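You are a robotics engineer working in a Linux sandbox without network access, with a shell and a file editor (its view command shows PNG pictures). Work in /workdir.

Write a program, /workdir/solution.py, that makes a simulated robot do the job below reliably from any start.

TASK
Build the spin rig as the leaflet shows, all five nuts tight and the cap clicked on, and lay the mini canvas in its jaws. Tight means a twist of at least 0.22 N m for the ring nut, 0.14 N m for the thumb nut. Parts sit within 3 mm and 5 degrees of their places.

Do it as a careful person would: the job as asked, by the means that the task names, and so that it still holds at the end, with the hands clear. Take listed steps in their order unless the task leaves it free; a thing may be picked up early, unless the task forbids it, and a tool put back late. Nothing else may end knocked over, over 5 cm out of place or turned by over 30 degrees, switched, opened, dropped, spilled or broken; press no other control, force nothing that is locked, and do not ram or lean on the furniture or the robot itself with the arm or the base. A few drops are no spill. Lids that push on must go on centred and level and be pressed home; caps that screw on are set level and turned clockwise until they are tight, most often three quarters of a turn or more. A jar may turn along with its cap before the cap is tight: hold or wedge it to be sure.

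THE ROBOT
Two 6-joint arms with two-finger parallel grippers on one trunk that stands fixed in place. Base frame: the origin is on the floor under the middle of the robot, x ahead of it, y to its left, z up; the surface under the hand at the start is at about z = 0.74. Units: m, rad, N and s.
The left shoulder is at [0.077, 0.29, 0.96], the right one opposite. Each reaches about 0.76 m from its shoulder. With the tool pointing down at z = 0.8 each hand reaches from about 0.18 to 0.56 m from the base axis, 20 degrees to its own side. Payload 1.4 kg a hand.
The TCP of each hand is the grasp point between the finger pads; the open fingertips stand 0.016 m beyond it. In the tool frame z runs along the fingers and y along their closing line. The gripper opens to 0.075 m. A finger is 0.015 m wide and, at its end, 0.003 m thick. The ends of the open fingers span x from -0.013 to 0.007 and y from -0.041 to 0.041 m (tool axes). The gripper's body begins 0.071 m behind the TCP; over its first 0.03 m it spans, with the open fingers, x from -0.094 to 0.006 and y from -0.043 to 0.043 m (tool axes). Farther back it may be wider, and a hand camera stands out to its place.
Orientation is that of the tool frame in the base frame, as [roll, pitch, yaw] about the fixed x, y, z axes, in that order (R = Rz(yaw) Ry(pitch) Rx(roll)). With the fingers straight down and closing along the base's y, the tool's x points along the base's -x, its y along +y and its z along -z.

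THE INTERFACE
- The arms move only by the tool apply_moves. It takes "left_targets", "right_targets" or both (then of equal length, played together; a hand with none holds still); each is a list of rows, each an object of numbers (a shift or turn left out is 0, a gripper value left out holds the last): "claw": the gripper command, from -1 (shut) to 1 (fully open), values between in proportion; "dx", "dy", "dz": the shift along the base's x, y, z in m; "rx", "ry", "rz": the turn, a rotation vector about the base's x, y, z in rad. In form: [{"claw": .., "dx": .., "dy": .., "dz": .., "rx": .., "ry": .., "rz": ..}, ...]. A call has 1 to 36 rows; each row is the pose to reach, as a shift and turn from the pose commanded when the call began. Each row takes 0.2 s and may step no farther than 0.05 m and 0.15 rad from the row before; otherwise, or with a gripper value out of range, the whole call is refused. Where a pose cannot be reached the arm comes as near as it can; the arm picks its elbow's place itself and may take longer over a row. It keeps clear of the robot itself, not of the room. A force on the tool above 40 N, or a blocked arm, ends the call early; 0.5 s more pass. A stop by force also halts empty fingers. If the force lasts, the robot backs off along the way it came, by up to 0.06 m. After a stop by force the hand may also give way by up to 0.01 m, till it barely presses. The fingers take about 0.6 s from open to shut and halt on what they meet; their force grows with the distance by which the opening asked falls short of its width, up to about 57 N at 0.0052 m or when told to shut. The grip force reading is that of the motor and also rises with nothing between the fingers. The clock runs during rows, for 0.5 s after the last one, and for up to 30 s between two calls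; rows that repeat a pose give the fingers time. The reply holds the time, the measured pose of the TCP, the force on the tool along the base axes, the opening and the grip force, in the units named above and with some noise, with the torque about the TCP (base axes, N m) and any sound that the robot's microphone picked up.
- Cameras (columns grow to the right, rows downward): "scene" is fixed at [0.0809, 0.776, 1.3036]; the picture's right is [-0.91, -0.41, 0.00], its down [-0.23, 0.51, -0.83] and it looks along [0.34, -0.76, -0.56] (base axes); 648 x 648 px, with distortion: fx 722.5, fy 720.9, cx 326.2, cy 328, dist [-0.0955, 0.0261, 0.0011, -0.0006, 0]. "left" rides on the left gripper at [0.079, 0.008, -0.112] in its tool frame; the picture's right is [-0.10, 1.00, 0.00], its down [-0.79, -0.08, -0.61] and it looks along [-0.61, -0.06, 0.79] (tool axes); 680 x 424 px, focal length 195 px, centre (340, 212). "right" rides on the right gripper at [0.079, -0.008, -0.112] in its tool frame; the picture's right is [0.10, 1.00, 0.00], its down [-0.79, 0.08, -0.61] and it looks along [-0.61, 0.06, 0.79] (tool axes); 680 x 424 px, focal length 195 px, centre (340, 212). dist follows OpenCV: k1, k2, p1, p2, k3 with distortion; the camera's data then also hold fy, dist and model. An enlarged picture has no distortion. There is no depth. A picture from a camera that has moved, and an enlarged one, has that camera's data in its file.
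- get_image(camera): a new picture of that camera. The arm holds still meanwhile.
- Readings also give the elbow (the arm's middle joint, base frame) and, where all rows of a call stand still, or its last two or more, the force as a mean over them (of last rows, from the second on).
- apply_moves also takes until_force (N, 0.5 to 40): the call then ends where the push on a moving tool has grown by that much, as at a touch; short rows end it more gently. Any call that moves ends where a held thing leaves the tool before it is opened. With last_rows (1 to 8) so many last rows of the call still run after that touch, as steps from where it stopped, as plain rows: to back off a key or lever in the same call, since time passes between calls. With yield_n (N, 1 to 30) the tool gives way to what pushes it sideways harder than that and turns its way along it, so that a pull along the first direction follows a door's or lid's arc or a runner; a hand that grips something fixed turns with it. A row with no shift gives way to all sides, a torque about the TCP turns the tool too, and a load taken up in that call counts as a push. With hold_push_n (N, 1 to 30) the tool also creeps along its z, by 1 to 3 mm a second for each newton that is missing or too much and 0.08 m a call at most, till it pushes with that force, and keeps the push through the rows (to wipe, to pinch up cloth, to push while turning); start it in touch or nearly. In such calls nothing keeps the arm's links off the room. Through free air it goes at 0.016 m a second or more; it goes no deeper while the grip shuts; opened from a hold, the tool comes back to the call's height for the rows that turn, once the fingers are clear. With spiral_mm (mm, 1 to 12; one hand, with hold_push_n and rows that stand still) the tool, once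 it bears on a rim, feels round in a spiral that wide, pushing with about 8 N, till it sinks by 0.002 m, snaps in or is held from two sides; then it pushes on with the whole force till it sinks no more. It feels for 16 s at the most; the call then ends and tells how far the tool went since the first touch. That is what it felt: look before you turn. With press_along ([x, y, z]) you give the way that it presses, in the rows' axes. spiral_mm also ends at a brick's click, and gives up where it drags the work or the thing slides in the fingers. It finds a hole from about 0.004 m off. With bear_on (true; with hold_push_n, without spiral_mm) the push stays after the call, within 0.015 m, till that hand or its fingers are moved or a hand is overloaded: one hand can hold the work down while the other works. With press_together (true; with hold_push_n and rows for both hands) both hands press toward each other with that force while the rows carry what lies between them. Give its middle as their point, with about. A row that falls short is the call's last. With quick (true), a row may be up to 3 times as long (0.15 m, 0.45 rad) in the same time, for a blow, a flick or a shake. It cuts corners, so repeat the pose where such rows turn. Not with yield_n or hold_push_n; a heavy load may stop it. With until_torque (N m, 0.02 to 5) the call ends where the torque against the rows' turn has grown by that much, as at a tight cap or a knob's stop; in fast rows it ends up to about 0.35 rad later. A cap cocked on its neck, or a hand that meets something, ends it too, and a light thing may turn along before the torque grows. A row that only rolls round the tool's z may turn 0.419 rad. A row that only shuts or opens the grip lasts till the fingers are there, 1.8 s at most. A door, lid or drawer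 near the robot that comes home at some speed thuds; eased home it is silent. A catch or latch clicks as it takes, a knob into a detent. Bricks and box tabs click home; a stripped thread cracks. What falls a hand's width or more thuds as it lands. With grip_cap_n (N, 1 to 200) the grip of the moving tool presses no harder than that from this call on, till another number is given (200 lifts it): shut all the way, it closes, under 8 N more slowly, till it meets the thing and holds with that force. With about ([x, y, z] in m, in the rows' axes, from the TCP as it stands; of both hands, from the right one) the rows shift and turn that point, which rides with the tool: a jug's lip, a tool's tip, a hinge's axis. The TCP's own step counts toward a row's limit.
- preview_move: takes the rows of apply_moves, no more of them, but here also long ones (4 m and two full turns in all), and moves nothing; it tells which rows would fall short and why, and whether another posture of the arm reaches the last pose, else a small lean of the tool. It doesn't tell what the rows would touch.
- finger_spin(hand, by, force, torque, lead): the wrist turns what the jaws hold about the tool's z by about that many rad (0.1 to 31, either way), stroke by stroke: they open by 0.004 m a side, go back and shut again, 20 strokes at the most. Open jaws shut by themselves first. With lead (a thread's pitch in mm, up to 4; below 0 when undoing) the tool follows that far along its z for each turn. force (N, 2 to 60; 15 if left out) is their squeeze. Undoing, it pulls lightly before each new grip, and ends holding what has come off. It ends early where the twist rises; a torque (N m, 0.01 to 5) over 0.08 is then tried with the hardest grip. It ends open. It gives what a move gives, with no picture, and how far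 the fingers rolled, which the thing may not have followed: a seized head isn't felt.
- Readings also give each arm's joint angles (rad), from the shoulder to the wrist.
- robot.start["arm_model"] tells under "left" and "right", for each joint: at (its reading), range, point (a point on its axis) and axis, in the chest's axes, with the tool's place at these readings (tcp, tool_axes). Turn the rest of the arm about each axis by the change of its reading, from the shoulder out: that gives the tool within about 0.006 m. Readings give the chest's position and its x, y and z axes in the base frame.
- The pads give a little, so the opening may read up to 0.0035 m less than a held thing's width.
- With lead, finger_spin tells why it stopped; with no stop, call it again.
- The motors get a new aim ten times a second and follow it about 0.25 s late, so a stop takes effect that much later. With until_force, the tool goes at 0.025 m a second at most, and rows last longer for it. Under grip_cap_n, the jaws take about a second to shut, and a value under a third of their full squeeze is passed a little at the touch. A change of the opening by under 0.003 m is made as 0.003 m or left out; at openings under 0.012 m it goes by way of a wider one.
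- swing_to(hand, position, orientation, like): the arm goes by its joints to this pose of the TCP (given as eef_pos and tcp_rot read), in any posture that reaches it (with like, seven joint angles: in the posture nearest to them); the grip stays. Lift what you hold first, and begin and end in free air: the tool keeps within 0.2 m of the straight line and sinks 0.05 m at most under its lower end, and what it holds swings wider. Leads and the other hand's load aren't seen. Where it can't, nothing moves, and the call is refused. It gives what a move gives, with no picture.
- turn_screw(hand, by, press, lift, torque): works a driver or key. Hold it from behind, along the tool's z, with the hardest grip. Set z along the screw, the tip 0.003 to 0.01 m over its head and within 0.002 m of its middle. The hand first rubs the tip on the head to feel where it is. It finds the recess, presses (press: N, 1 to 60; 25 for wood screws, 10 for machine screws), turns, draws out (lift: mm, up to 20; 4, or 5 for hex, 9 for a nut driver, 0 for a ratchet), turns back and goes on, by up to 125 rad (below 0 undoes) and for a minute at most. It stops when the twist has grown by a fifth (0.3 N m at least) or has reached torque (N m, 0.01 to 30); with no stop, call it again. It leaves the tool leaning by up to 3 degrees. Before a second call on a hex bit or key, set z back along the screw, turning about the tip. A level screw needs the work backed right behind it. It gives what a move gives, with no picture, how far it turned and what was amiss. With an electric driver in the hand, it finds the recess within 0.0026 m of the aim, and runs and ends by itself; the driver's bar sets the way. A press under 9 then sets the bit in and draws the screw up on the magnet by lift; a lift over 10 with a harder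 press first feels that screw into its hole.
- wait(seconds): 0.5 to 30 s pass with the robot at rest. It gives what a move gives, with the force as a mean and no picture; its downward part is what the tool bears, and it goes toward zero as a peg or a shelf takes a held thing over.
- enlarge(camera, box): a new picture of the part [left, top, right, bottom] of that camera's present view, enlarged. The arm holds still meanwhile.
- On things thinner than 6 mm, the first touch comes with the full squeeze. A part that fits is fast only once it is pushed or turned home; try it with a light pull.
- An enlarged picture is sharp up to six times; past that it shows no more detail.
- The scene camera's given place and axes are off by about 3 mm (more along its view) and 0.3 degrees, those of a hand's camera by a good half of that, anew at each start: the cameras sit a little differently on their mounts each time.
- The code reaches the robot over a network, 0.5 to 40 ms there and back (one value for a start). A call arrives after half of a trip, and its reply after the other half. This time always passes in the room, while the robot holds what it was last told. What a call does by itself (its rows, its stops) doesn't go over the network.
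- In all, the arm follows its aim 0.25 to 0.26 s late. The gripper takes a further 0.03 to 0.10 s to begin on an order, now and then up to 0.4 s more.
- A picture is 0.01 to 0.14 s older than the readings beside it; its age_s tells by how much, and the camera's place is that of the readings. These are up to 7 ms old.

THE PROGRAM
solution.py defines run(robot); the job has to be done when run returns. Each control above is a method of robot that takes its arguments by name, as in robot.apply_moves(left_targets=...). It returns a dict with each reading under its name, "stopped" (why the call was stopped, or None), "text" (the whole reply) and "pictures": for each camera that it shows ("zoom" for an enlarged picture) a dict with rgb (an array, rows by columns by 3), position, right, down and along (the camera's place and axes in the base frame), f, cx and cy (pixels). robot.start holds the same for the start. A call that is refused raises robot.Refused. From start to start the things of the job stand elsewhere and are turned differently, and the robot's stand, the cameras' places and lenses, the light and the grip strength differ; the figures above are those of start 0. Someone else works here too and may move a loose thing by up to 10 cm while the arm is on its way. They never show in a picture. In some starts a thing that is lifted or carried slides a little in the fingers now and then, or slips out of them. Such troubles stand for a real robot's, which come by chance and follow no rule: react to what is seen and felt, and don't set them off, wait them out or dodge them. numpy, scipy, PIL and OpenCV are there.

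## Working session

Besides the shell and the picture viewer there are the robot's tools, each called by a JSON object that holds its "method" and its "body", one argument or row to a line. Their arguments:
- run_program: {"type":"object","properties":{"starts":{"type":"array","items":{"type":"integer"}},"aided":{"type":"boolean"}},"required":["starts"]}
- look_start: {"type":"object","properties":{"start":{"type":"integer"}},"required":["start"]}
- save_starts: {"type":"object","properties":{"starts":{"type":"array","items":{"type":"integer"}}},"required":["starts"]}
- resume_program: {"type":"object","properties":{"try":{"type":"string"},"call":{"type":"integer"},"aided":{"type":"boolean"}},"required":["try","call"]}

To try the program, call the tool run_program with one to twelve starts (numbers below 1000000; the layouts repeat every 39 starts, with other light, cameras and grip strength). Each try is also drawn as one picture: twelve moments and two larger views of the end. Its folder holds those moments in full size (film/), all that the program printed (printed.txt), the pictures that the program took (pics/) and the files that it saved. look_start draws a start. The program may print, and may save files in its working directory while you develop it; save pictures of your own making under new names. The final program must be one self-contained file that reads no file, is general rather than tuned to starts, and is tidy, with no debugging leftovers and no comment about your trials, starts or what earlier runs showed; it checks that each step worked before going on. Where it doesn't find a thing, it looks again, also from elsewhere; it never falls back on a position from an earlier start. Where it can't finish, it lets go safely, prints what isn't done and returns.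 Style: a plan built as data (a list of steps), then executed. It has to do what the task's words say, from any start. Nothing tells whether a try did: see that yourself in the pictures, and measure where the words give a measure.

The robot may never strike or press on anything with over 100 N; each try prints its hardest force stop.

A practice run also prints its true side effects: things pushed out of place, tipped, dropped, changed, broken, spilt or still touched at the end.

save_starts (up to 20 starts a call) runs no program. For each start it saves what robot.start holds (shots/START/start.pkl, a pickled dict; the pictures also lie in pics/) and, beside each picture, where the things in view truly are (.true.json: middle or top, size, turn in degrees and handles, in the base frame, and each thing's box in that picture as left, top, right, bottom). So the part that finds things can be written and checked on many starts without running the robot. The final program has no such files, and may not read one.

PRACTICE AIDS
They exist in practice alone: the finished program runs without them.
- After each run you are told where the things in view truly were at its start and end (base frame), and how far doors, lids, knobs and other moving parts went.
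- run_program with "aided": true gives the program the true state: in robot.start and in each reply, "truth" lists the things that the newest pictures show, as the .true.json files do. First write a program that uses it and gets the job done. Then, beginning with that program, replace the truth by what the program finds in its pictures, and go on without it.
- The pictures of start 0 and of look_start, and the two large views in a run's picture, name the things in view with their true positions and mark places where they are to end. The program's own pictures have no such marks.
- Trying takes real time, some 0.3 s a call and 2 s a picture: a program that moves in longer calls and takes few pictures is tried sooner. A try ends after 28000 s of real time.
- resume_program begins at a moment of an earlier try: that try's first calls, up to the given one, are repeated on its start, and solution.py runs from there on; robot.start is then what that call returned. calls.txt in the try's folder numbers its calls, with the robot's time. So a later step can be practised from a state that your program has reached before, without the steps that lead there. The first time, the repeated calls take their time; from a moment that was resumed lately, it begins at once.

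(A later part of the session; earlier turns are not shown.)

```bash
cd /workdir && cat src/g_parts.py src/h_world.py src/i_find.py
```

```text
# ---------------------------------------------------------------- the kit

def ring_shape(outer, inner, height):
    return Shape().drum(outer, 0, height).circle(inner, height).circle(inner, 0)


def hub_shape():
    shape = Shape().drum(29, 0, 8).drum(10.6, 8, 38, rims='foot').drum(9, 38, 39.5, rims='top', sides=False).circle(7.2, 39.5)
    for x in (-23, 23):
        shape.drum(2.5, 8, 13.4, x)
    return shape


def bar_shape(notch_on_top):
    shape = Shape().box(-128, -15.4, -15, 15, 0, 10).box(15.4, 128, -15, 15, 0, 10)
    shape.box(-15.4, 15.4, -15, 15, *((0, 5) if notch_on_top else (5, 10))).circle(11.2, 5 if notch_on_top else 10)
    for sign in (-1, 1):
        shape.drum(3, 10, 26, sign * 113, rims='foot').circle(2, 27, sign * 113)
        shape.drum(2.5, 10, 14, sign * 92)
        if notch_on_top:
            shape.circle(3.1, 10, sign * 23)
    return shape


def jaw_shape():
    shape = Shape().box(-31.5, -10, -11, 11, 0, 28).box(-10, 31.5, -11, 11, 0, 5.5)
    return shape.prism([(-17, 28), (-10, 28), (-10, 40), (-13.5, 40), (-17, 36)], -11, 11).circle(2.9, 5.5, -0.7).circle(3.55, 5.5, 20.2)


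RIBS = np.array([-79.5, -26.5, 26.5, 79.5])


def board_shape():
    shape = Shape().box(-107.5, 107.5, -29, 29, 0, 4)
    for x in RIBS:
        shape.box(x - 3, x + 3, -23, 23, 4, 12)
    return shape


def stand_shape():
    shape = Shape().prism([(0, 0), (3, 0), (153, 259), (150, 260)], -210, 210)
    return shape.hull([(x, y, z) for x, z in ((3, 0), (170, 0), (150, 255)) for y in (-205, 205)])


def lying(shape, roll=0.0, pitch=0.0, above=0.0):
    """The pose of a shape that is turned by these degrees and rests so many mm above the table, its middle over the origin."""
    rotation = turn((0, pitch * DEG, 0)) @ turn((roll * DEG, 0, 0))
    middle = rotation @ (0, 0, shape.ball[0][2])
    return pose((-middle[0], -middle[1], above * MM - (shape.skin(0.004) @ rotation[2]).min()), rotation)


class Kind:
    """A sort of thing. period is the turn after which it looks the same, 0 if it is round; usual and fallen tell how it may lie."""

    def __init__(self, name, count, shape, colour, period=0.0, usual=((0, 0, 0),), fallen=()):
        self.name, self.count, self.shape, self.colour, self.period = name, count, shape, colour, period
        self.usual, self.fallen = ([lying(shape, *way) for way in ways] for ways in (usual, fallen))

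    def on_rib(self, frame):
        return len(self.usual) > 1 and abs(carry(frame, self.shape.ball[0])[2] - TABLE_Z - 0.014) < 0.006

    def doubts_at(self, frame, sideways):
        """How well the pose of a thing is known that was found lying so."""
        if self.on_rib(frame):
            return doubts(sideways, 1.5, 6, 20)
        if abs(frame[2, 2]) < 0.99:
            return doubts(sideways, 0.5, 2, 10)
        return doubts(sideways, 0.15, 0.1, 3 if self.shape.ball[1] > 0.07 else 7)


ON_RIB = ((0, 0, 12), (0, 25, 4))
FLAT, ON_EDGE, UPSIDE_DOWN = (0, 0, 0), (90, 0, 0), (180, 0, 0)
BASE = Kind('base', 1, Shape().drum(80, 0, 10).drum(18, 10, 29).circle(17, 30).drum(4, 30, 86)
            .drum(2.8, 86, 91, rims='top').circle(1.9, 92), 'dark')
WASHER = Kind('bearing washer', 2, ring_shape(16, 4.4, 5), 'grey', usual=ON_RIB, fallen=[FLAT])
CAGE = Kind('ball cage', 1, Shape().drum(16, 1, 5).circle(4.4, 5).circle(4.4, 1).drum(3, 0, 1, rims='none', sides=False), 'yellow', usual=ON_RIB, fallen=[FLAT])
BUSH = Kind('bush', 1, ring_shape(7, 4.15, 38), 'bronze', fallen=[ON_EDGE])
SLEEVE = Kind('splash sleeve', 1, ring_shape(23, 18.5, 34), 'grey', fallen=[ON_EDGE])
HUB = Kind('hub', 1, hub_shape(), 'dark', np.pi, fallen=[(121.5, 0, 0)])
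LOWER_BAR = Kind('lower bar', 1, bar_shape(True), 'blue', np.pi, fallen=[ON_EDGE])
UPPER_BAR = Kind('upper bar', 1, bar_shape(False), 'yellow', np.pi, fallen=[ON_EDGE])
WIDE_WASHER = Kind('wide washer', 1, ring_shape(20, 11, 4), 'grey', usual=ON_RIB, fallen=[FLAT])
RING_NUT = Kind('ring nut', 1, ring_shape(17.5, 11.05, 12), 'red', fallen=[ON_EDGE])
CAP = Kind('cap', 1, Shape().drum(9, 0, 10), 'dark', fallen=[ON_EDGE])
JAW = Kind('jaw', 4, jaw_shape(), 'grey', 2 * np.pi, fallen=[ON_EDGE, (-90, 0, 0), (0, -90, 0)])
THUMB_NUT = Kind('thumb nut', 4, ring_shape(9.3, 3.25, 12), 'yellow', fallen=[ON_EDGE])
CANVAS = Kind('canvas', 1, Shape().box(-75, 75, -75, 75, 0, 16), 'white', np.pi / 2, usual=[(0, 0, 47)], fallen=[FLAT])
BOARD = Kind('washer board', 1, board_shape(), 'any', np.pi)
STAND = Kind('leaflet stand', 1, stand_shape(), 'grey', 2 * np.pi)
RISER = Kind('riser', 1, Shape().drum(45, 0, 47), 'any')
KIT = (CANVAS, BASE, LOWER_BAR, UPPER_BAR, HUB, JAW, SLEEVE, RING_NUT, WIDE_WASHER, CAGE, WASHER, BUSH, THUMB_NUT, CAP)
FURNITURE = (STAND, BOARD, RISER)
# ---------------------------------------------------------------- the scene as it is known

ROUNDS = ((1, 4), (1, 3), (0, 3), (0, 2), (0, 2))
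SEEN = 0.5
Sighting = namedtuple('Sighting', 'terms slopes cov fit support count')


def shape_doubt(term):
    """How far a fit may be off because edges are blurred and the shape is not quite true, mostly along the line of sight."""
    along = np.r_[term.frame[:3, 3], 0, 0, 0] * (0.001 + 0.04 * MM / term.shape.ball[1])
    return np.diag(doubts(0.06, 0.06, 0.1, 0.1) ** 2) + np.outer(along, along)


class Thing(Body):
    def __init__(self, belief, kind):
        super().__init__(belief, kind.shape, None, np.eye(4), np.zeros(6))
        self.kind, self.known, self.fitted, self.tight = kind, False, False, False

    def found(self, frame):
        """Takes it to lie about there, on the table or on what it came on."""
        self.put(None, frame, self.kind.doubts_at(frame, 5))
        self.known = True

    def lose(self):
        """Keeps where it was last seen as the place to search from."""
        self.put(None, self.frame(), np.zeros(6))
        self.known = self.fitted = False

    def rides_on(self, carrier):
        return self.parent is carrier or (isinstance(self.parent, Thing) and self.parent.rides_on(carrier))

    @contextmanager
    def turned(self, angle):
        """For a while, supposes it turned about its own axis."""
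        local, self.local = self.local, self.local @ upright(0, 0, 0, angle)
        yield
        self.local = local

    def middle(self):
        return carry(self.frame(), self.shape.ball[0])


class World:
    """Both arms and all things, and the means to check them against pictures."""

    def __init__(self, robot):
        self.robot, self.belief, self.rng = robot, Belief(), np.random.default_rng(0)
        self.arms = [Arm(robot, side, self.belief) for side in SHOULDERS]
        self.arms[0].partner, self.arms[1].partner = self.arms[::-1]
        self.things = [Thing(self.belief, kind) for kind in KIT + FURNITURE for _ in range(kind.count)]

    def all(self, kind):
        return [thing for thing in self.things if thing.kind is kind]

    def one(self, kind):
        return self.all(kind)[0]

    def rotor(self):
        hub = self.one(HUB)
        return [thing for thing in self.things if thing.fitted and (thing is hub or thing.rides_on(hub))]

    def loosen_rotor(self, angle):
        """Allows for the hub having turned by about this angle with all that is on it."""
        if self.one(HUB).fitted:
            self.one(HUB).doubt(doubts(0.05, 0, angle / DEG / 8, angle / DEG))
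        if self.one(UPPER_BAR).fitted:
            self.one(UPPER_BAR).doubt(doubts(0.03, 0, 0.02, 0.2))

    def robot_solids(self, arm):
        """The shapes of an arm but for its camera, with their poses."""
        frames, tool = link_frames(arm.side, arm.joints()), arm.frame()
        solids = [(shape, frames[link]) for link, shape in ARM_LINKS.items()] + [(PALM, tool)]
        return solids + [(shapes[sign], finger.frame()) for sign, finger in arm.fingers.items()
                         for shapes in (FINGERS, FINGER_ROOTS)]

    def blockers(self, arm, but=()):
        """All that may hide something from this arm's camera, but for the bodies named."""
        other, back = arm.partner, inverse(arm.camera.frame())
        own = [body.shape for body in but if body.parent is arm]
        solids = [(shape, frame, 1.0 * MM) for shape, frame in self.robot_solids(arm)[2:] if shape not in own]
        solids += [(shape, frame, 6 * MM) for shape, frame in self.robot_solids(other) + [(CAMERA_STALK, other.frame()), (PLATFORM, np.eye(4))]]
        solids += [(thing.shape, thing.frame(), -0.2 * MM if thing.kind in (BOARD, RISER, BASE) else 0.3 * MM)
                   for thing in self.things if thing.known and thing not in but]
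        return [(shape, back @ frame, margin) for shape, frame, margin in solids]

    def sight(self, arm, views, bodies, rounds=ROUNDS, draws=700):
        """Fits bodies to pictures that this arm has just taken, without yet believing the outcome."""
        back, blockers = inverse(arm.camera.frame()), self.blockers(arm, bodies)
        terms, slopes, owners = [], [], []
        for body in bodies:
            frame = back @ body.frame()
            near = [item for item in blockers if may_cover(body.shape, frame, *item[:2])]
            terms += [Term(view, body.shape, frame, near) for view in views]
            slopes += [self.belief.slopes(arm.camera, body)] * len(views)
            owners += [body] * len(views)
        slopes = np.vstack(slopes)
        cov = slopes @ self.belief.cov @ slopes.T + block_diag(*[
            np.tile(shape_doubt(term), (len(views), len(views))) for term in terms[::len(views)]])
        fit = fit_edges(terms, cov, rounds, search_all(terms, cov, len(views), self.rng, draws) if draws else None)
        counts = fit.counts.reshape(len(bodies), -1).sum(axis=1)
        support = (fit.support * fit.counts).reshape(len(bodies), -1).sum(axis=1) / np.maximum(counts, 1)
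        return Sighting(terms, slopes, cov, fit, dict(zip(bodies, support)), dict(zip(bodies, counts)))

    def believe(self, sighting, least=SEEN):
        """Takes in the fits of those bodies that were well seen, and tells which these are."""
        seen = [body for body, support in sighting.support.items() if support > least and sighting.count[body] >= 12]
        sound = np.repeat([body in seen for body in sighting.support], len(sighting.terms) // len(sighting.support))
        self.belief.absorb(sighting.slopes, sighting.cov, block_diag(*sighting.fit.information * sound[:, None, None]),
                           (sighting.fit.pull * sound[:, None]).ravel())
        return seen
# ---------------------------------------------------------------- finding things anywhere on the table

WHOLE_TABLE = ((0.08, -0.66), (0.98, 0.72))
Guess = namedtuple('Guess', 'merit kind frame')


class Shot:
    """A picture with the pose of its camera and what stood in its way."""

    def __init__(self, world, arm, view):
        self.arm, self.stance, self.view, self.camera = arm, arm.stance(), view, arm.camera.frame()
        self.blockers = world.blockers(arm, [world.one(BOARD)])

    @cached_property
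    def open_sight(self):
        """For each pixel, whether it can show the table."""
        rows, columns = np.mgrid[2:self.view.height:4, 2:self.view.width:4]
        rays = self.view.rays(np.c_[columns.ravel(), rows.ravel()])
        depth = (self.camera[2, 3] - TABLE_Z) / np.maximum(-rays @ self.camera[2, :3], 0.1)
        free = unhidden(rays * 0.9 * depth[:, None], [item for item in self.blockers if item[0].ball[1] > 0.02])
        free = cv2.erode(free.reshape(rows.shape).astype(np.uint8), np.ones((3, 3), np.uint8), borderValue=0)
        return cv2.resize(free.astype(np.float32), (self.view.width, self.view.height))


class Sweep:
    """Lays pictures onto level planes over the table and slides the outlines of shapes across the edges there."""

    def __init__(self, shots, cell, area=WHOLE_TABLE):
        self.shots, self.cell, self.corner = shots, cell, np.array(area[0])
        self.grid = np.stack(np.meshgrid(*[np.arange(a, b, cell) for a, b in zip(*area)], indexing='ij'), axis=-1)
        self.planes, self.responses = {}, {}

    def plane(self, height):
        """The edges at a height above the table, as the cosine and sine of twice their direction."""
        if height not in self.planes:
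            total, weights = np.zeros(self.grid.shape, np.float32), np.full(self.grid.shape[:2], 0.1, np.float32)
            points = np.dstack([self.grid, np.full(self.grid.shape[:2], TABLE_Z + height)]).astype(np.float32)
            for shot in self.shots:
                back, rise = inverse(shot.camera).astype(np.float32), shot.camera[2, 3] - TABLE_Z - height
                seen = points @ back[:3, :3].T + back[:3, 3]
                view = shot.view.level(int(np.log2(max(self.cell * shot.view.focal / max(rise, 0.05), 1))))
                grain = seen[..., 2] / shot.view.focal * np.sqrt(np.sqrt(np.einsum('ijk,ijk->ij', seen, seen)) / max(rise, 0.01))
                weight = sample(shot.open_sight, shot.view.project(seen)) * (seen[..., 2] > 0.03) / (1 + (grain / self.cell) ** 4)
                flat = sample(view.tone, view.project(seen))
                along_x, along_y = cv2.Sobel(flat, -1, 0, 1, scale=1 / 8), cv2.Sobel(flat, -1, 1, 0, scale=1 / 8)
                xx, yy, xy = (np.einsum('ijk,ijk->ij', a, b) for a, b in ((along_x, along_x), (along_y, along_y), (along_x, along_y)))
                share = weight / (xx + yy + 7.0 ** 2)
                total += np.dstack([(xx - yy) * share, 2 * xy * share])
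                weights += weight
            self.planes[height] = total / weights[..., None]
        return self.planes[height]

    def response(self, shape, frame):
        """How well the level edges of a shape, standing so over the origin, are met at each place."""
        eye = carry(inverse(frame), (0, 0, 0.6))
        points, ways = shape.edges(eye, self.cell)
        keep = ~shape.hides(eye, points, -0.15 * MM) & (np.abs(ways @ frame[2, :3]) < 0.6)
        points, ways = carry(frame, points[keep]), ways[keep] @ frame[:3, :3].T
        double = 2 * np.arctan2(ways[:, 0], -ways[:, 1])
        heights = np.round(points[:, 2] / (2 * self.cell)) * 2 * self.cell
        half = int(np.abs(points[:, :2]).max() / self.cell) + 1
        cells = np.round(points[:, :2] / self.cell).astype(int) + half
        total = np.zeros(self.grid.shape[:2], np.float32)
        for height in np.unique(heights):
            for channel, part in enumerate((np.cos(double), np.sin(double))):
                kernel = np.zeros((2 * half + 1,) * 2, np.float32)
                np.add.at(kernel, tuple(cells[heights == height].T), part[heights == height] / len(points))
                total += cv2.filter2D(self.plane(round(height, 4))[..., channel], -1, kernel, borderType=cv2.BORDER_CONSTANT)
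        return total

    def vacant(self, things):
        """Which cells are under none of these things."""
        points = np.dstack([self.grid, np.full(self.grid.shape[:2], TABLE_Z)]).reshape(-1, 3)
        free = np.ones(len(points), bool)
        for thing in things:
            if thing.kind is not BOARD and not thing.fitted:
                near = np.linalg.norm(points - thing.middle(), axis=1) < thing.shape.ball[1] + 0.06
                level = points[near] + (thing.frame()[2, 3] + 0.003 - TABLE_Z) * UP
                free[near] &= thing.shape.distance(carry(inverse(thing.frame()), level)) > 0.004
        return free.reshape(self.grid.shape[:2])

    def best_responses(self, kind, rest):
        """For each cell the best response of a thing that lies in this way, and the turn that gives it."""
        key = kind, rest.tobytes()
        if key not in self.responses:
            span = kind.period if abs(rest[2, 2]) > 0.99 else 2 * np.pi
            yaws = np.linspace(0, span, max(int(span * kind.shape.ball[1] / (3.5 * self.cell)), 1), endpoint=False)
            best, best_yaw = np.full(self.grid.shape[:2], -1, np.float32), np.zeros(self.grid.shape[:2], np.float32)
            for yaw in yaws[np.cos(yaws) > 0.8] if kind is STAND else yaws:
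                response = self.response(kind.shape, upright(0, 0, 0, yaw) @ rest)
                best_yaw[response > best] = yaw
                best = np.maximum(best, response)
            self.responses[key] = best, best_yaw
        return self.responses[key]

    def guesses(self, kind, rest, count, vacant):
        """The likeliest places of a thing that lies on the table in this way."""
        best, best_yaw = self.best_responses(kind, rest)
        if kind is STAND:
            vacant = vacant & (self.grid[..., 0] > 0.45) & (np.abs(self.grid[..., 1]) < 0.33)
        found, best = [], best * vacant
        for _ in range(count):
            cell = np.unravel_index(best.argmax(), best.shape)
            found.append(Guess(best[cell], kind, upright(*self.grid[cell], TABLE_Z, best_yaw[cell]) @ rest))
            best[np.sum((self.grid - self.grid[cell]) ** 2, axis=2) < min(0.8 * kind.shape.ball[1], 0.04) ** 2] = -1
        return [guess for guess in found if guess.merit > 0.06]


def tint(shots, shape, frame):
    """The colour of a thing against the table round it: its red, its blue and its brightness, as logarithms."""
    skin = shape.skin(max(shape.ball[1] / 12, 1.5 * MM))
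    around = np.linspace(0, 2 * np.pi, 24)
    around = carry(frame, shape.ball[0]) * (1, 1, 0) + np.c_[np.cos(around), np.sin(around), 0 * around] * (shape.ball[1] + 0.015) + TABLE_Z * UP
    tints = []
    for shot in shots:
        back = inverse(shot.camera)
        colours = []
        for seen, own in ((carry(back @ frame, skin), -0.3 * MM), (carry(back, around), 0)):
            seen = seen[shot.view.holds(shot.view.project(seen)) & (seen[:, 2] > 0.03)]
            seen = seen[unhidden(seen, [(shape, back @ frame, own)] + shot.blockers)]
            if len(seen) > 5:
                logs = np.log(sample(shot.view.rgb, shot.view.project(seen)[None])[0] + 10.0)
                colours.append(np.median(np.c_[logs[:, 0] - logs[:, 1], logs[:, 2] - logs[:, 1], logs[:, 1]], axis=0))
        if len(colours) == 2:
            tints.append(colours[0] - colours[1])
    return np.median(tints, axis=0) if tints else np.zeros(3)


def polish(shots, guess, sigma, rng):
    """Fits a guess to the pictures that show it best: its pose, the share of its edges that are met, and those pictures."""
    shape, sights = guess.kind.shape, []
    for shot in shots:
        frame = inverse(shot.camera) @ guess.frame
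        if frame[2, 3] > 0.05 and (shape.ball[1] > 0.1 or shot.view.holds(shot.view.project(frame[:3, 3]))):
            term = Term(shot.view, shape, frame, [item for item in shot.blockers if may_cover(shape, frame, *item[:2])])
            sights.append((len(visible_edges(term)[0]), term, shot))
    sights = [sight for sight in sorted(sights, key=lambda sight: -sight[0])[:3] if sight[0] >= 14]
    if not sights:
        return guess.frame, 0.0, []
    _, terms, shots = zip(*sights)
    slopes = np.vstack([block_diag(shot.camera[:3, :3].T, shot.camera[:3, :3].T) for shot in shots])
    cov = slopes * sigma ** 2 @ slopes.T + np.diag(np.tile(doubts(0.9, 0.9, 0.15, 0.15) ** 2, len(terms)))
    start = None
    if shape.ball[1] > 0.07 or sigma[3] > 5 * DEG:
        start = cov[:, :6] @ np.linalg.solve(cov[:6, :6], search_edges(terms[0], cov[:6, :6], rng, 400))
    fit = fit_edges(terms, cov, ((0, 4), (0, 3), (0, 2), (0, 2)), start)
    change = sigma ** 2 * (slopes.T @ np.linalg.solve(cov, fit.steps.ravel()))
    return nudged(guess.frame, change), fit.support @ fit.counts / max(fit.counts.sum(), 1), shots


def colour_misfit(colour, tints):
    """How badly the tints of a thing go with the colour that it should have."""
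    red, blue, bright = tints
    excess = {'any': [0], 'grey': [0.08 - blue, red - 0.05], 'white': [0.03 - blue, -0.5 * bright],
              'dark': [0.5 * (bright + 0.35), -blue, red - 0.15], 'blue': [0.25 - blue], 'red': [0.3 - red, -0.3 - blue],
              'yellow': [blue + 0.1, red - 0.35, 0.3 * (-0.7 - bright)], 'bronze': [0.08 - red, blue + 0.03, red - 0.5]}[colour]
    return 1.5 * np.sum(np.maximum(excess, 0))


def overlap(a, frame_a, b, frame_b):
    """Whether two shapes cannot both be there."""
    if length(carry(frame_a, a.ball[0]) - carry(frame_b, b.ball[0])) > a.ball[1] + b.ball[1]:
        return False
    if a.ball[1] > b.ball[1]:
        return overlap(b, frame_b, a, frame_a)
    points = carry(frame_a, a.skin(0.004))
    shadow = points * (1, 1, 0) + (TABLE_Z + 0.003) * UP
    return any(np.mean(b.distance(carry(inverse(frame_b), spots)) < 0.001) > 0.25 for spots in (points, shadow))


def candidates(sweep, kind, rests, vacant, rng):
    """Guesses of where things of a kind lie, each fitted to the pictures and rated anew."""
    for rest in rests:
        for guess in sweep.guesses(kind, rest, kind.count + 4, vacant):
            starts, sigma = [guess.frame], kind.doubts_at(guess.frame, 5)
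            if kind is STAND:
                starts, sigma = [guess.frame @ pose((0, y, 0)) for y in (-0.1, 0, 0.1)], np.array([0.012, 0.04, 0, 0, 0, 0.05])
            for start in starts:
                frame, support, shots = polish(sweep.shots, guess._replace(frame=start), sigma, rng)
                yield Guess(support + 0.4 * guess.merit - colour_misfit(kind.colour, tint(shots, kind.shape, frame)), kind, frame)


def census(world, shots, wanted, area=WHOLE_TABLE, fallen=False, least=0.75):
    """Looks in the shots for the wanted things, the large ones first, and takes the likeliest places for theirs."""
    for cell, large in ((0.006, True), (0.002, False)):
        sweep, progress = Sweep(shots, cell, area), True
        while progress:
            missing = [thing for thing in wanted if not thing.known and (thing.shape.ball[1] > 0.07) == large]
            vacant, guesses, progress = sweep.vacant([thing for thing in world.things if thing.known]), [], False
            for kind in dict.fromkeys(thing.kind for thing in missing):
                guesses += candidates(sweep, kind, kind.usual + kind.fallen * fallen, vacant, world.rng)
            for merit, kind, frame in sorted(guesses, key=lambda guess: -guess.merit):
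                thing = next((thing for thing in missing if thing.kind is kind and not thing.known), None)
                if thing and merit > least and not any(overlap(kind.shape, frame, other.shape, other.frame())
                                                       for other in world.things if other.known and other.kind is not BOARD):
                    thing.found(frame)
                    progress = True


def find_supports(world, shots):
    """Finds the board by the washers that lie on it, and takes the riser to be under the canvas."""
    board, riser, canvas = world.one(BOARD), world.one(RISER), world.one(CANVAS)
    if canvas.known and not riser.known:
        riser.found(upright(*canvas.frame()[:2, 3]))
    places = np.array([thing.middle()[:2] for thing in world.things if thing.known and thing.kind.on_rib(thing.frame())])
    if not board.known and len(places):
        sweep = Sweep(shots, 0.003, (places.min(axis=0) - 0.2, places.max(axis=0) + 0.2))
        near = np.linalg.norm(sweep.grid - np.median(places, axis=0), axis=2) < 0.09

        def rating(guess):
            on_board = carry(inverse(guess.frame), np.c_[places, np.zeros(len(places))])
            return guess.merit + 0.2 * np.sum((np.abs(on_board[:, :1] - RIBS * MM).min(axis=1) < 0.014) & (np.abs(on_board[:, 1]) < 0.025))
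        board.found(max(candidates(sweep, BOARD, BOARD.usual, near, world.rng), key=rating).frame)
```

```bash
cd /workdir && cat src/j_move.py src/k_look.py src/l_grasp.py
```

```text
# ---------------------------------------------------------------- moving without touching anything

AMPLE = 0.04
PARK = {'left': hand_pose((0.24, 0.47, 0.98), 0.5), 'right': hand_pose((0.24, -0.47, 0.98), -0.5)}
TRUNK = [(PLATFORM, np.eye(4), 0.002), (PEDESTALS, np.eye(4), 0.0)]
Mover = namedtuple('Mover', 'shape frames spacing margin')


def hand_movers(frames, tools, opening):
    """The solids of an arm in many postures, with how finely they are checked and how much room they want."""
    movers = [Mover(ARM_LINKS[link], frames[:, link], 0.025, 0.008) for link in (2, 3)]
    movers += [Mover(PALM, tools, 0.012, 0.003), Mover(CAMERA_STALK, tools, 0.012, 0.006)]
    for sign in FINGERS:
        fingers = tools @ pose((0, sign * opening / 2, 0))
        movers += [Mover(FINGERS[sign], fingers, 0.004, 0.0), Mover(FINGER_ROOTS[sign], fingers, 0.012, 0.003)]
    return movers


def arm_solids(world, arm):
    return [(shape, frame, 0.012) for shape, frame in world.robot_solids(arm) + [(CAMERA_STALK, arm.frame())]]


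def obstacles(world, arm, but=()):
    """All that this arm must keep clear of, but for the things named, what it holds, and an idle arm, which can make way."""
    solids = [(thing.shape, thing.frame(), 0.008 if thing.kind is STAND else 0.0) for thing in world.things
              if thing.known and thing not in but and not thing.rides_on(arm)]
    return solids + TRUNK + (arm_solids(world, arm.partner) if arm.partner.grasp else [])


def room(movers, solids, floor=True):
    """For each posture the least room, beyond the margins, between the movers and the solids or the table."""
    least = np.full(len(movers[0].frames), AMPLE)
    middles = np.array([carry(frame, shape.ball[0]) for shape, frame, _ in solids])
    radii = np.array([shape.ball[1] + margin for shape, _, margin in solids])
    for shape, frames, spacing, margin in movers:
        points, (middle, radius) = shape.skin(spacing), shape.ball
        if floor:
            least = np.minimum(least, (frames[:, 2, :3] @ points.T).min(axis=1) + frames[:, 2, 3] - TABLE_Z - margin)
        centres = frames[:, :3, :3] @ middle + frames[:, :3, 3]
        apart = np.linalg.norm(centres[:, None] - middles, axis=2) - radii - radius - margin
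        for index in np.flatnonzero((apart < least[:, None]).any(axis=0)):
            solid, frame, extra = solids[index]
            back = inverse(frame)
            near = (solid.distance(carry(back, centres)) - radius - margin - extra < least) & (least > -0.002)
            if near.any():
                local = back @ frames[near]
                spots = points @ local[:, :3, :3].transpose(0, 2, 1) + local[:, None, :3, 3]
                close = np.linalg.norm(spots - solid.ball[0], axis=2) < solid.ball[1] + AMPLE
                distances = np.full(close.shape, np.inf)
                distances[close] = solid.distance(spots[close])
                least[near] = np.minimum(least[near], distances.min(axis=1) - margin - extra)
    return least


def hand_room(arm, joints, opening, solids):
    """The room that an arm has in many postures. The robot shuns its trunk by the motors' angles, so these count too."""
    read = link_frames(arm.side, joints - arm.twist(joints))
    return np.minimum(room(hand_movers(link_frames(arm.side, joints), arm.tool_at(joints), opening), solids),
                      room(hand_movers(read, read[:, 6], opening), TRUNK, False))


def room_on_way(world, arm, joints):
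    solids = obstacles(world, arm) + arm_solids(world, arm.partner)
    least = hand_room(arm, joints, arm.opening, solids)
    if arm.held:
        least = np.minimum(least, room([Mover(arm.held.shape, arm.tool_at(joints) @ arm.held.local, 0.006, 0.0)], solids))
    return least


def stride(arm, start, end):
    """How many full rows lie between two postures."""
    tools = tool_frame(arm.side, np.linspace(start, end, 5))
    steps = np.array([gap(b, a) for a, b in zip(tools, tools[1:])])
    return 4 * max(np.linalg.norm(steps[:, :3], axis=1).max() / ROW_SHIFT, np.linalg.norm(steps[:, 3:], axis=1).max() / ROW_TURN)


def eased(count):
    """Shares of a way in count steps that start and end gently."""
    even = np.linspace(0, 1, count + 1)[1:]
    return 0.5 * even + 0.25 * (1 - np.cos(np.pi * even))


def route(world, arm, goal):
    """Postures between which the arm can go straight, by its joints, from where it is to goal."""
    ends = np.array([arm.joints(), goal])
    wanted = np.minimum(0.015, 0.8 * room_on_way(world, arm, ends) - 0.001)
    tools = arm.tool_at(ends)
    for attempt in range(200):
        vias = []
        if attempt:
            level = max(tools[:, 2, 3]) + world.rng.uniform(0, min(0.02 * attempt, 0.16))
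            asides = world.rng.normal(0, 0.0004 * attempt * (attempt % 2), (2, 3)) * (1, 1, 0)
            vias = np.array([arm.joints_for(shifted(tool, aside + (level - tool[2, 3]) * UP)) for tool, aside in zip(tools, asides)])
            wander = world.rng.normal(0, max(attempt - 12, 0) * 0.005, 6)
            vias = list(arm.in_range([vias[0], vias.mean(axis=0) + wander, vias[1]] if attempt > 12 else vias))
        corners = [ends[0]] + vias + [goal]
        way = np.vstack([np.linspace(a, b, int(3 * stride(arm, a, b)) + 2) for a, b in zip(corners, corners[1:])])
        from_ends = np.linalg.norm(arm.tool_at(way)[:, None, :3, 3] - tools[:, :3, 3], axis=2)
        rise = np.interp(attempt, (30, 150), (0.2, 0.03))
        if (room_on_way(world, arm, way) >= np.minimum((wanted + rise * from_ends).min(axis=1), 0.015)).all():
            return corners
    raise Trouble('no free way for the %s arm' % arm.side)


def checked(arm, done):
    """Raises Trouble unless a move ran to its end with its load still in the fingers."""
    if arm.held and arm.opening < arm.grip_width - 0.0025:
        thing, arm.held, arm.grasp = arm.held, None, None
        thing.lose()
        raise Trouble('the %s slipped out of the fingers' % thing.kind.name)
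    if not done:
        raise Trouble('the %s arm was stopped on its way' % arm.side)


def travel(world, arm, goal):
    """Takes the arm to these joint angles through free air."""
    if np.abs(goal - arm.joints()).max() > 0.004:
        corners = route(world, arm, goal)
        path = [a + np.outer(eased(int(1.5 * stride(arm, a, b)) + 2), b - a) for a, b in zip(corners, corners[1:])]
        checked(arm, arm.follow(np.vstack(path)))
        if arm.held:
            arm.held.doubt(doubts(0.3, 0.3, 0.7, 0.3))


def line_to(arm, tool, pace):
    """Joint angles for a straight move of the tool, at most pace far a row."""
    start = arm.frame()
    step = gap(tool, start)
    count = int(1.3 * max(length(step[:3]) / pace, length(step[3:]) / (8 * pace))) + 1
    return arm.joints_for(np.array([nudged(start, share * step) for share in eased(count)]))


def glide(arm, tool, pace=0.015, **options):
    """Takes the tool straight to this pose."""
    checked(arm, arm.follow(line_to(arm, tool, pace), **options))


def backed(tools, distance):
    return tools @ pose((0, 0, -distance))


def raised(tools, distance):
    return pose(distance * UP) @ tools


def draw_away(world, arm, shift):
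    """Moves the hand by about this much, edging away from what stands close."""
    def merit(aside):
        way = line_to(arm, shifted(arm.frame(), shift + aside), 0.008)
        return np.minimum(room_on_way(world, arm, way), 0.01).mean() - 0.02 * length(aside) + min(arm.leeway(way).min() - 0.02, 0)
    asides = [np.zeros(3)] + [0.018 * np.array([np.cos(a), np.sin(a), 0]) for a in np.arange(8) * np.pi / 4]
    glide(arm, shifted(arm.frame(), shift + max(asides, key=merit)))


def park(world, arm):
    travel(world, arm, arm.in_range(arm.joints_for(PARK[arm.side])))
# ---------------------------------------------------------------- looking

# Where the left hand looks from: position, heading, tilt. The right hand's places are mirrored.
VIEWPOINTS = (
    (((0.36, -0.03, 0.93), 0.8, 0), ((0.33, 0.16, 0.93), -1.7, 0), ((0.30, 0.12, 0.98), -0.5, 0),
     ((0.30, 0.30, 0.98), 0, 0), ((0.45, 0.28, 0.97), 0, 0.1), ((0.42, 0.42, 0.97), -0.9, 0.3)),
    (((0.56, 0.28, 1.0), 0, 0.5), ((0.52, 0.48, 0.97), 0.2, 0.3), ((0.33, 0.50, 0.96), 0.3, 0), ((0.50, 0.05, 1.0), -0.2, 0.2)),
    (((0.58, 0.22, 0.97), 1.2, 0.3), ((0.56, 0.46, 0.96), -1.1, 0.2), ((0.27, 0.33, 0.93), 1.6, 0), ((0.30, 0.0, 0.93), -1.2, 0)))
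FINGER_BOX = [270, 160, 410, 247]


def box_round(arm, points):
    """The part of the camera's view that shows these points."""
    lens = arm.lens
    pixels = np.clip(lens.project(carry(inverse(arm.camera.frame()), points)), 0, (lens.width, lens.height))
    low, high = pixels.min(axis=0), pixels.max(axis=0)
    size = np.array([lens.width, lens.height]) * np.clip(((high - low) / (lens.width, lens.height)).max(), 1 / 3.4, 1)
    corner = np.clip((low + high - size) / 2, 0, (lens.width, lens.height) - size)
    return [int(value) for value in (*corner, *(corner + size))]


def close_up(arm, point, radius):
    """An enlarged picture of a ball in the room."""
    return arm.picture(box_round(arm, point + radius * np.vstack([arm.camera.frame()[:3, :2].T, -arm.camera.frame()[:3, :2].T])))


def in_sight(world, arm, view, things, most):
    """Those of the things that this view should show well."""
    back, blockers = inverse(arm.camera.frame()), world.blockers(arm, things)
    counts = {}
    for thing in things:
        frame = back @ thing.frame()
        if frame[2, 3] > 0.05 and view.holds(view.project(carry(frame, thing.shape.ball[0])), 8):
            near = [item for item in blockers if may_cover(thing.shape, frame, *item[:2])]
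            counts[thing] = len(visible_edges(Term(view, thing.shape, frame, near))[0])
    return [thing for thing in sorted(counts, key=lambda thing: -counts[thing])[:most] if counts[thing] >= 20]


def take_bearings(world, arm, view):
    """Learns from the things in a wide picture where the camera stands, and returns the picture as a shot."""
    things = in_sight(world, arm, view, [thing for thing in world.things if thing.known and thing.kind not in (STAND, RISER)
                                         and not thing.rides_on(arm)], 8)
    if things:
        world.believe(world.sight(arm, [view], things, draws=1200), 0.6)
    return Shot(world, arm, view)


def find_camera(world, arm):
    """Learns how the camera sits on the hand from where it sees the open fingers."""
    world.believe(world.sight(arm, [arm.picture(FINGER_BOX)], list(arm.fingers.values()),
                              ((2, 6), (2, 3), (1, 3), (0, 3), (0, 2)), draws=0))


def find_base(world, arm):
    """Finds the base with an arm whose errors are not known yet."""
    base, shot, best = world.one(BASE), Shot(world, arm, arm.picture()), (0.65, None)
    for guess in Sweep([shot], 0.008).guesses(BASE, np.eye(4), 3, True):
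        base.put(None, guess.frame, doubts(20, 0.1, 0.05, 0))
        sighting = world.sight(arm, [shot.view], [base], draws=1500)
        if sighting.count[base] > 40 and sighting.support[base] > best[0]:
            best = sighting.support[base], guess.frame
    if best[1] is not None:
        base.put(None, best[1], doubts(20, 0.1, 0.05, 0))
        base.known = bool(world.believe(world.sight(arm, [shot.view], [base], draws=1500)))


def tour(world, viewpoints):
    """Shots of the table from these places, taken by one arm after the other."""
    shots = []
    for arm, sign in zip(world.arms, (1, -1)):
        for (x, y, z), heading, tilt in viewpoints:
            goal = arm.in_range(arm.joints_for(hand_pose((x, sign * y, z), sign * heading, tilt)))
            if room_on_way(world, arm, goal[None])[0] > 0.015:
                travel(world, arm, goal)
                if not any(thing.known for thing in world.things):
                    find_base(world, arm)
                if any(thing.known for thing in world.things):
                    shots.append(take_bearings(world, arm, arm.picture()))
        park(world, arm)
    return shots


def review(world, shots):
    """The shots with their cameras placed anew by all that has been found since they were taken."""
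    stances, reviewed = [arm.stance() for arm in world.arms], []
    for shot in shots:
        shot.arm.take_stance(*shot.stance)
        reviewed.append(take_bearings(world, shot.arm, shot.view))
        shot.arm.take_stance(*stances[world.arms.index(shot.arm)])
    return reviewed


def survey(world, needed):
    """Looks over the table, from more and more places, till the needed things are found."""
    shots, wanted = [], [thing for thing in world.things if thing.kind not in (BOARD, RISER)]
    for stage, viewpoints in enumerate(VIEWPOINTS):
        shots += tour(world, viewpoints)
        if not world.one(STAND).known:
            census(world, shots, wanted, least=0.85)
            shots = review(world, review(world, shots))
        census(world, shots, wanted)
        if stage and not all(thing.known for thing in needed):
            census(world, shots, wanted, fallen=True, least=0.75 if stage < len(VIEWPOINTS) - 1 else 0.65)
        find_supports(world, shots)
        if all(thing.known for thing in needed):
            return


def watch(world, arm, things, spots):
    """Fits things to close-ups of these (point, radius) spots, and tells which of them were seen."""
    return world.believe(world.sight(arm, [close_up(arm, *spot) for spot in spots], things))


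def find_again(world, arm, thing):
    """Looks for a thing round the place where it was: in what the arm sees now, else from all over the table."""
    place = thing.middle()[:2]
    thing.lose()
    wanted = [other for other in world.things if not other.known and other.kind in KIT]
    census(world, [take_bearings(world, arm, arm.picture())], wanted, (place - 0.2, place + 0.2), least=0.85)
    if not thing.known:
        survey(world, [thing])
    if not thing.known:
        raise Trouble('the %s was not found' % thing.kind.name)
# ---------------------------------------------------------------- choosing grasps

FINGER_GAP = 0.006
STANDOFF = 0.05
PAD_POINT = 0.011
FAIR_COST, BEARABLE_COST = 2.5, 4.0
PITCHES = (0, 10, -10, 20, -20, 30, -30, 38, 45, 51)
Grasp = namedtuple('Grasp', 'tool width force hover cost')
Grasp.__doc__ = 'The pose of the tool on a part, and how far above its seat the part must be let go for the fingers to stay free.'
Choice = namedtuple('Choice', 'cost arm grasp index', defaults=[0])


def pinches(width, tip, x=0.0, azimuths=(0,), force=40, cost=0.0, pitches=PITCHES):
    """Grasps from above, this many mm wide, with the fingertips reaching down to tip mm over the part's foot."""
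    grasps = []
    for azimuth, pitch in itertools.product(azimuths, np.multiply(pitches, DEG)):
        height = tip * MM + 0.005 * np.cos(pitch) + 0.0055 * abs(np.sin(pitch))
        tool = backed(hand_pose((x * MM, 0, height), azimuth * DEG, pitch), PAD_POINT)
        grasps.append(Grasp(tool, width * MM, force, max(1.5 - tip, 0) * MM, cost + 0.6 * abs(pitch)))
    return grasps


def bar_pinches(places):
    return [grasp for x in places for grasp in pinches(30, 2, x, (0, 180), 55, x / 150)]


def washer_pinches(width):
    return pinches(width, -2) + pinches(width, 1, cost=0.3)


GRASPS = {
    BASE: pinches(36, 20, force=55),
    WASHER: washer_pinches(32), CAGE: washer_pinches(32), WIDE_WASHER: washer_pinches(40),
    BUSH: pinches(14, 20), SLEEVE: pinches(46, 14, force=30), HUB: pinches(21.2, 20),
    LOWER_BAR: bar_pinches((24, 55)), UPPER_BAR: bar_pinches((33, 58)),
    RING_NUT: pinches(36, 2.5), THUMB_NUT: pinches(18.6, 2.5), CAP: pinches(18, 2.5),
    JAW: pinches(22, 11, -21, (0, 180)) + pinches(21.5, 11, -20.75, (90, -90)),
}


def spins(kind):
    """The turns about its axis after which a thing offers the same grasps."""
    step = 15 * DEG if kind is HUB or not kind.period else kind.period
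    return np.array([upright(0, 0, 0, yaw) for yaw in np.arange(0, 2 * np.pi - 0.01, step)])


def strain(arm, joints):
    """How awkward postures are; infinite where they cannot be taken."""
    leeway = arm.leeway(joints)
    cost = 0.03 / (np.maximum(leeway, 0) + 0.02) + 0.5 * np.maximum(1.0 - joints[..., 2], 0) + 0.04 * joints[..., 5] ** 2
    return np.where(leeway > 0.03, cost, np.inf)


def rate(arm, stations, opening, solids):
    """The cost of taking the hand to each of many poses; stations holds them and the poses on the way there."""
    joints = arm.joints_for(stations)
    costs, least = strain(arm, joints).max(axis=0), np.full(joints.shape[1], AMPLE)
    for cameras in stations[:3] @ arm.camera.local:
        sight_lines = np.linspace(stations[0, :, :3, 3], cameras[:, :3, 3], 12)
        costs[PLATFORM.distance(sight_lines.reshape(-1, 3)).reshape(12, -1).min(axis=0) < 0.003] += 1.5
    for postures in joints:
        open_to = np.isfinite(costs) & (least > 0)
        if open_to.any():
            least[open_to] = np.minimum(least[open_to], hand_room(arm, postures[open_to], opening, solids))
    return np.where(least > 0, costs + 0.002 / (np.abs(least) + 0.002), np.inf)


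def rate_grasps(arm, frames, grasps, solids, lift, hovering=False):
    """For each grasp and each pose of a thing, the cost of holding it there and of lifting it this far."""
    costs = np.full((len(grasps), len(frames)), np.inf)
    for width in {grasp.width for grasp in grasps}:
        rows = [i for i, grasp in enumerate(grasps) if grasp.width == width]
        tools = np.vstack([raised(frames @ grasps[i].tool, hovering * grasps[i].hover) for i in rows])
        stations = np.array([tools, backed(tools, STANDOFF / 2), backed(tools, STANDOFF), raised(tools, lift)])
        costs[rows] = rate(arm, stations, width + 2 * FINGER_GAP, solids).reshape(len(rows), -1)
    return costs


def rate_picks(world, arm, thing, grasps):
    """For each grasp of a thing where it lies the least cost, and the grasp turned as it has to be for that."""
    turns = spins(thing.kind)
    costs = rate_grasps(arm, thing.frame() @ turns, grasps, obstacles(world, arm), STANDOFF)
    tools = thing.frame() @ turns[None] @ np.array([grasp.tool for grasp in grasps])[:, None]
    costs += 0.12 * np.minimum(np.abs(arm.joints_for(backed(tools, STANDOFF)) - arm.joints()).max(axis=2), 1.5)
    return [Choice(row.min() + grasp.cost, arm, grasp._replace(tool=turns[row.argmin()] @ grasp.tool))
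            for grasp, row in zip(grasps, costs)]


def rate_places(world, arm, thing, grasps, goals, lift):
    """For each grasp and each goal of a thing, the cost of setting it down there."""
    flat = goals.reshape(-1, 4, 4)
    costs = rate_grasps(arm, flat, grasps, obstacles(world, arm, [thing]), lift, True)
    loose = obstacles(world, arm, [thing] + [other for other in world.things if other.fitted])
    costs += np.where(room([Mover(thing.shape, flat, 0.006, 0.0)], loose, False) > 0.004, 0, np.inf)
    return costs.reshape((len(grasps),) + goals.shape[:-2])


def best_pick(world, thing, onward, arms):
    """The best way to take a thing; onward tells for each arm what each of its grasps will cost afterwards."""
    choices = []
    for arm in arms:
        useful = np.flatnonzero(np.isfinite(onward[arm]))
        if len(useful):
            picks = rate_picks(world, arm, thing, [GRASPS[thing.kind][i] for i in useful])
            choices += [pick._replace(cost=pick.cost + onward[arm][i], index=i) for i, pick in zip(useful, picks) if pick.cost < np.inf]
    return min(choices, key=lambda choice: choice.cost, default=None)
```

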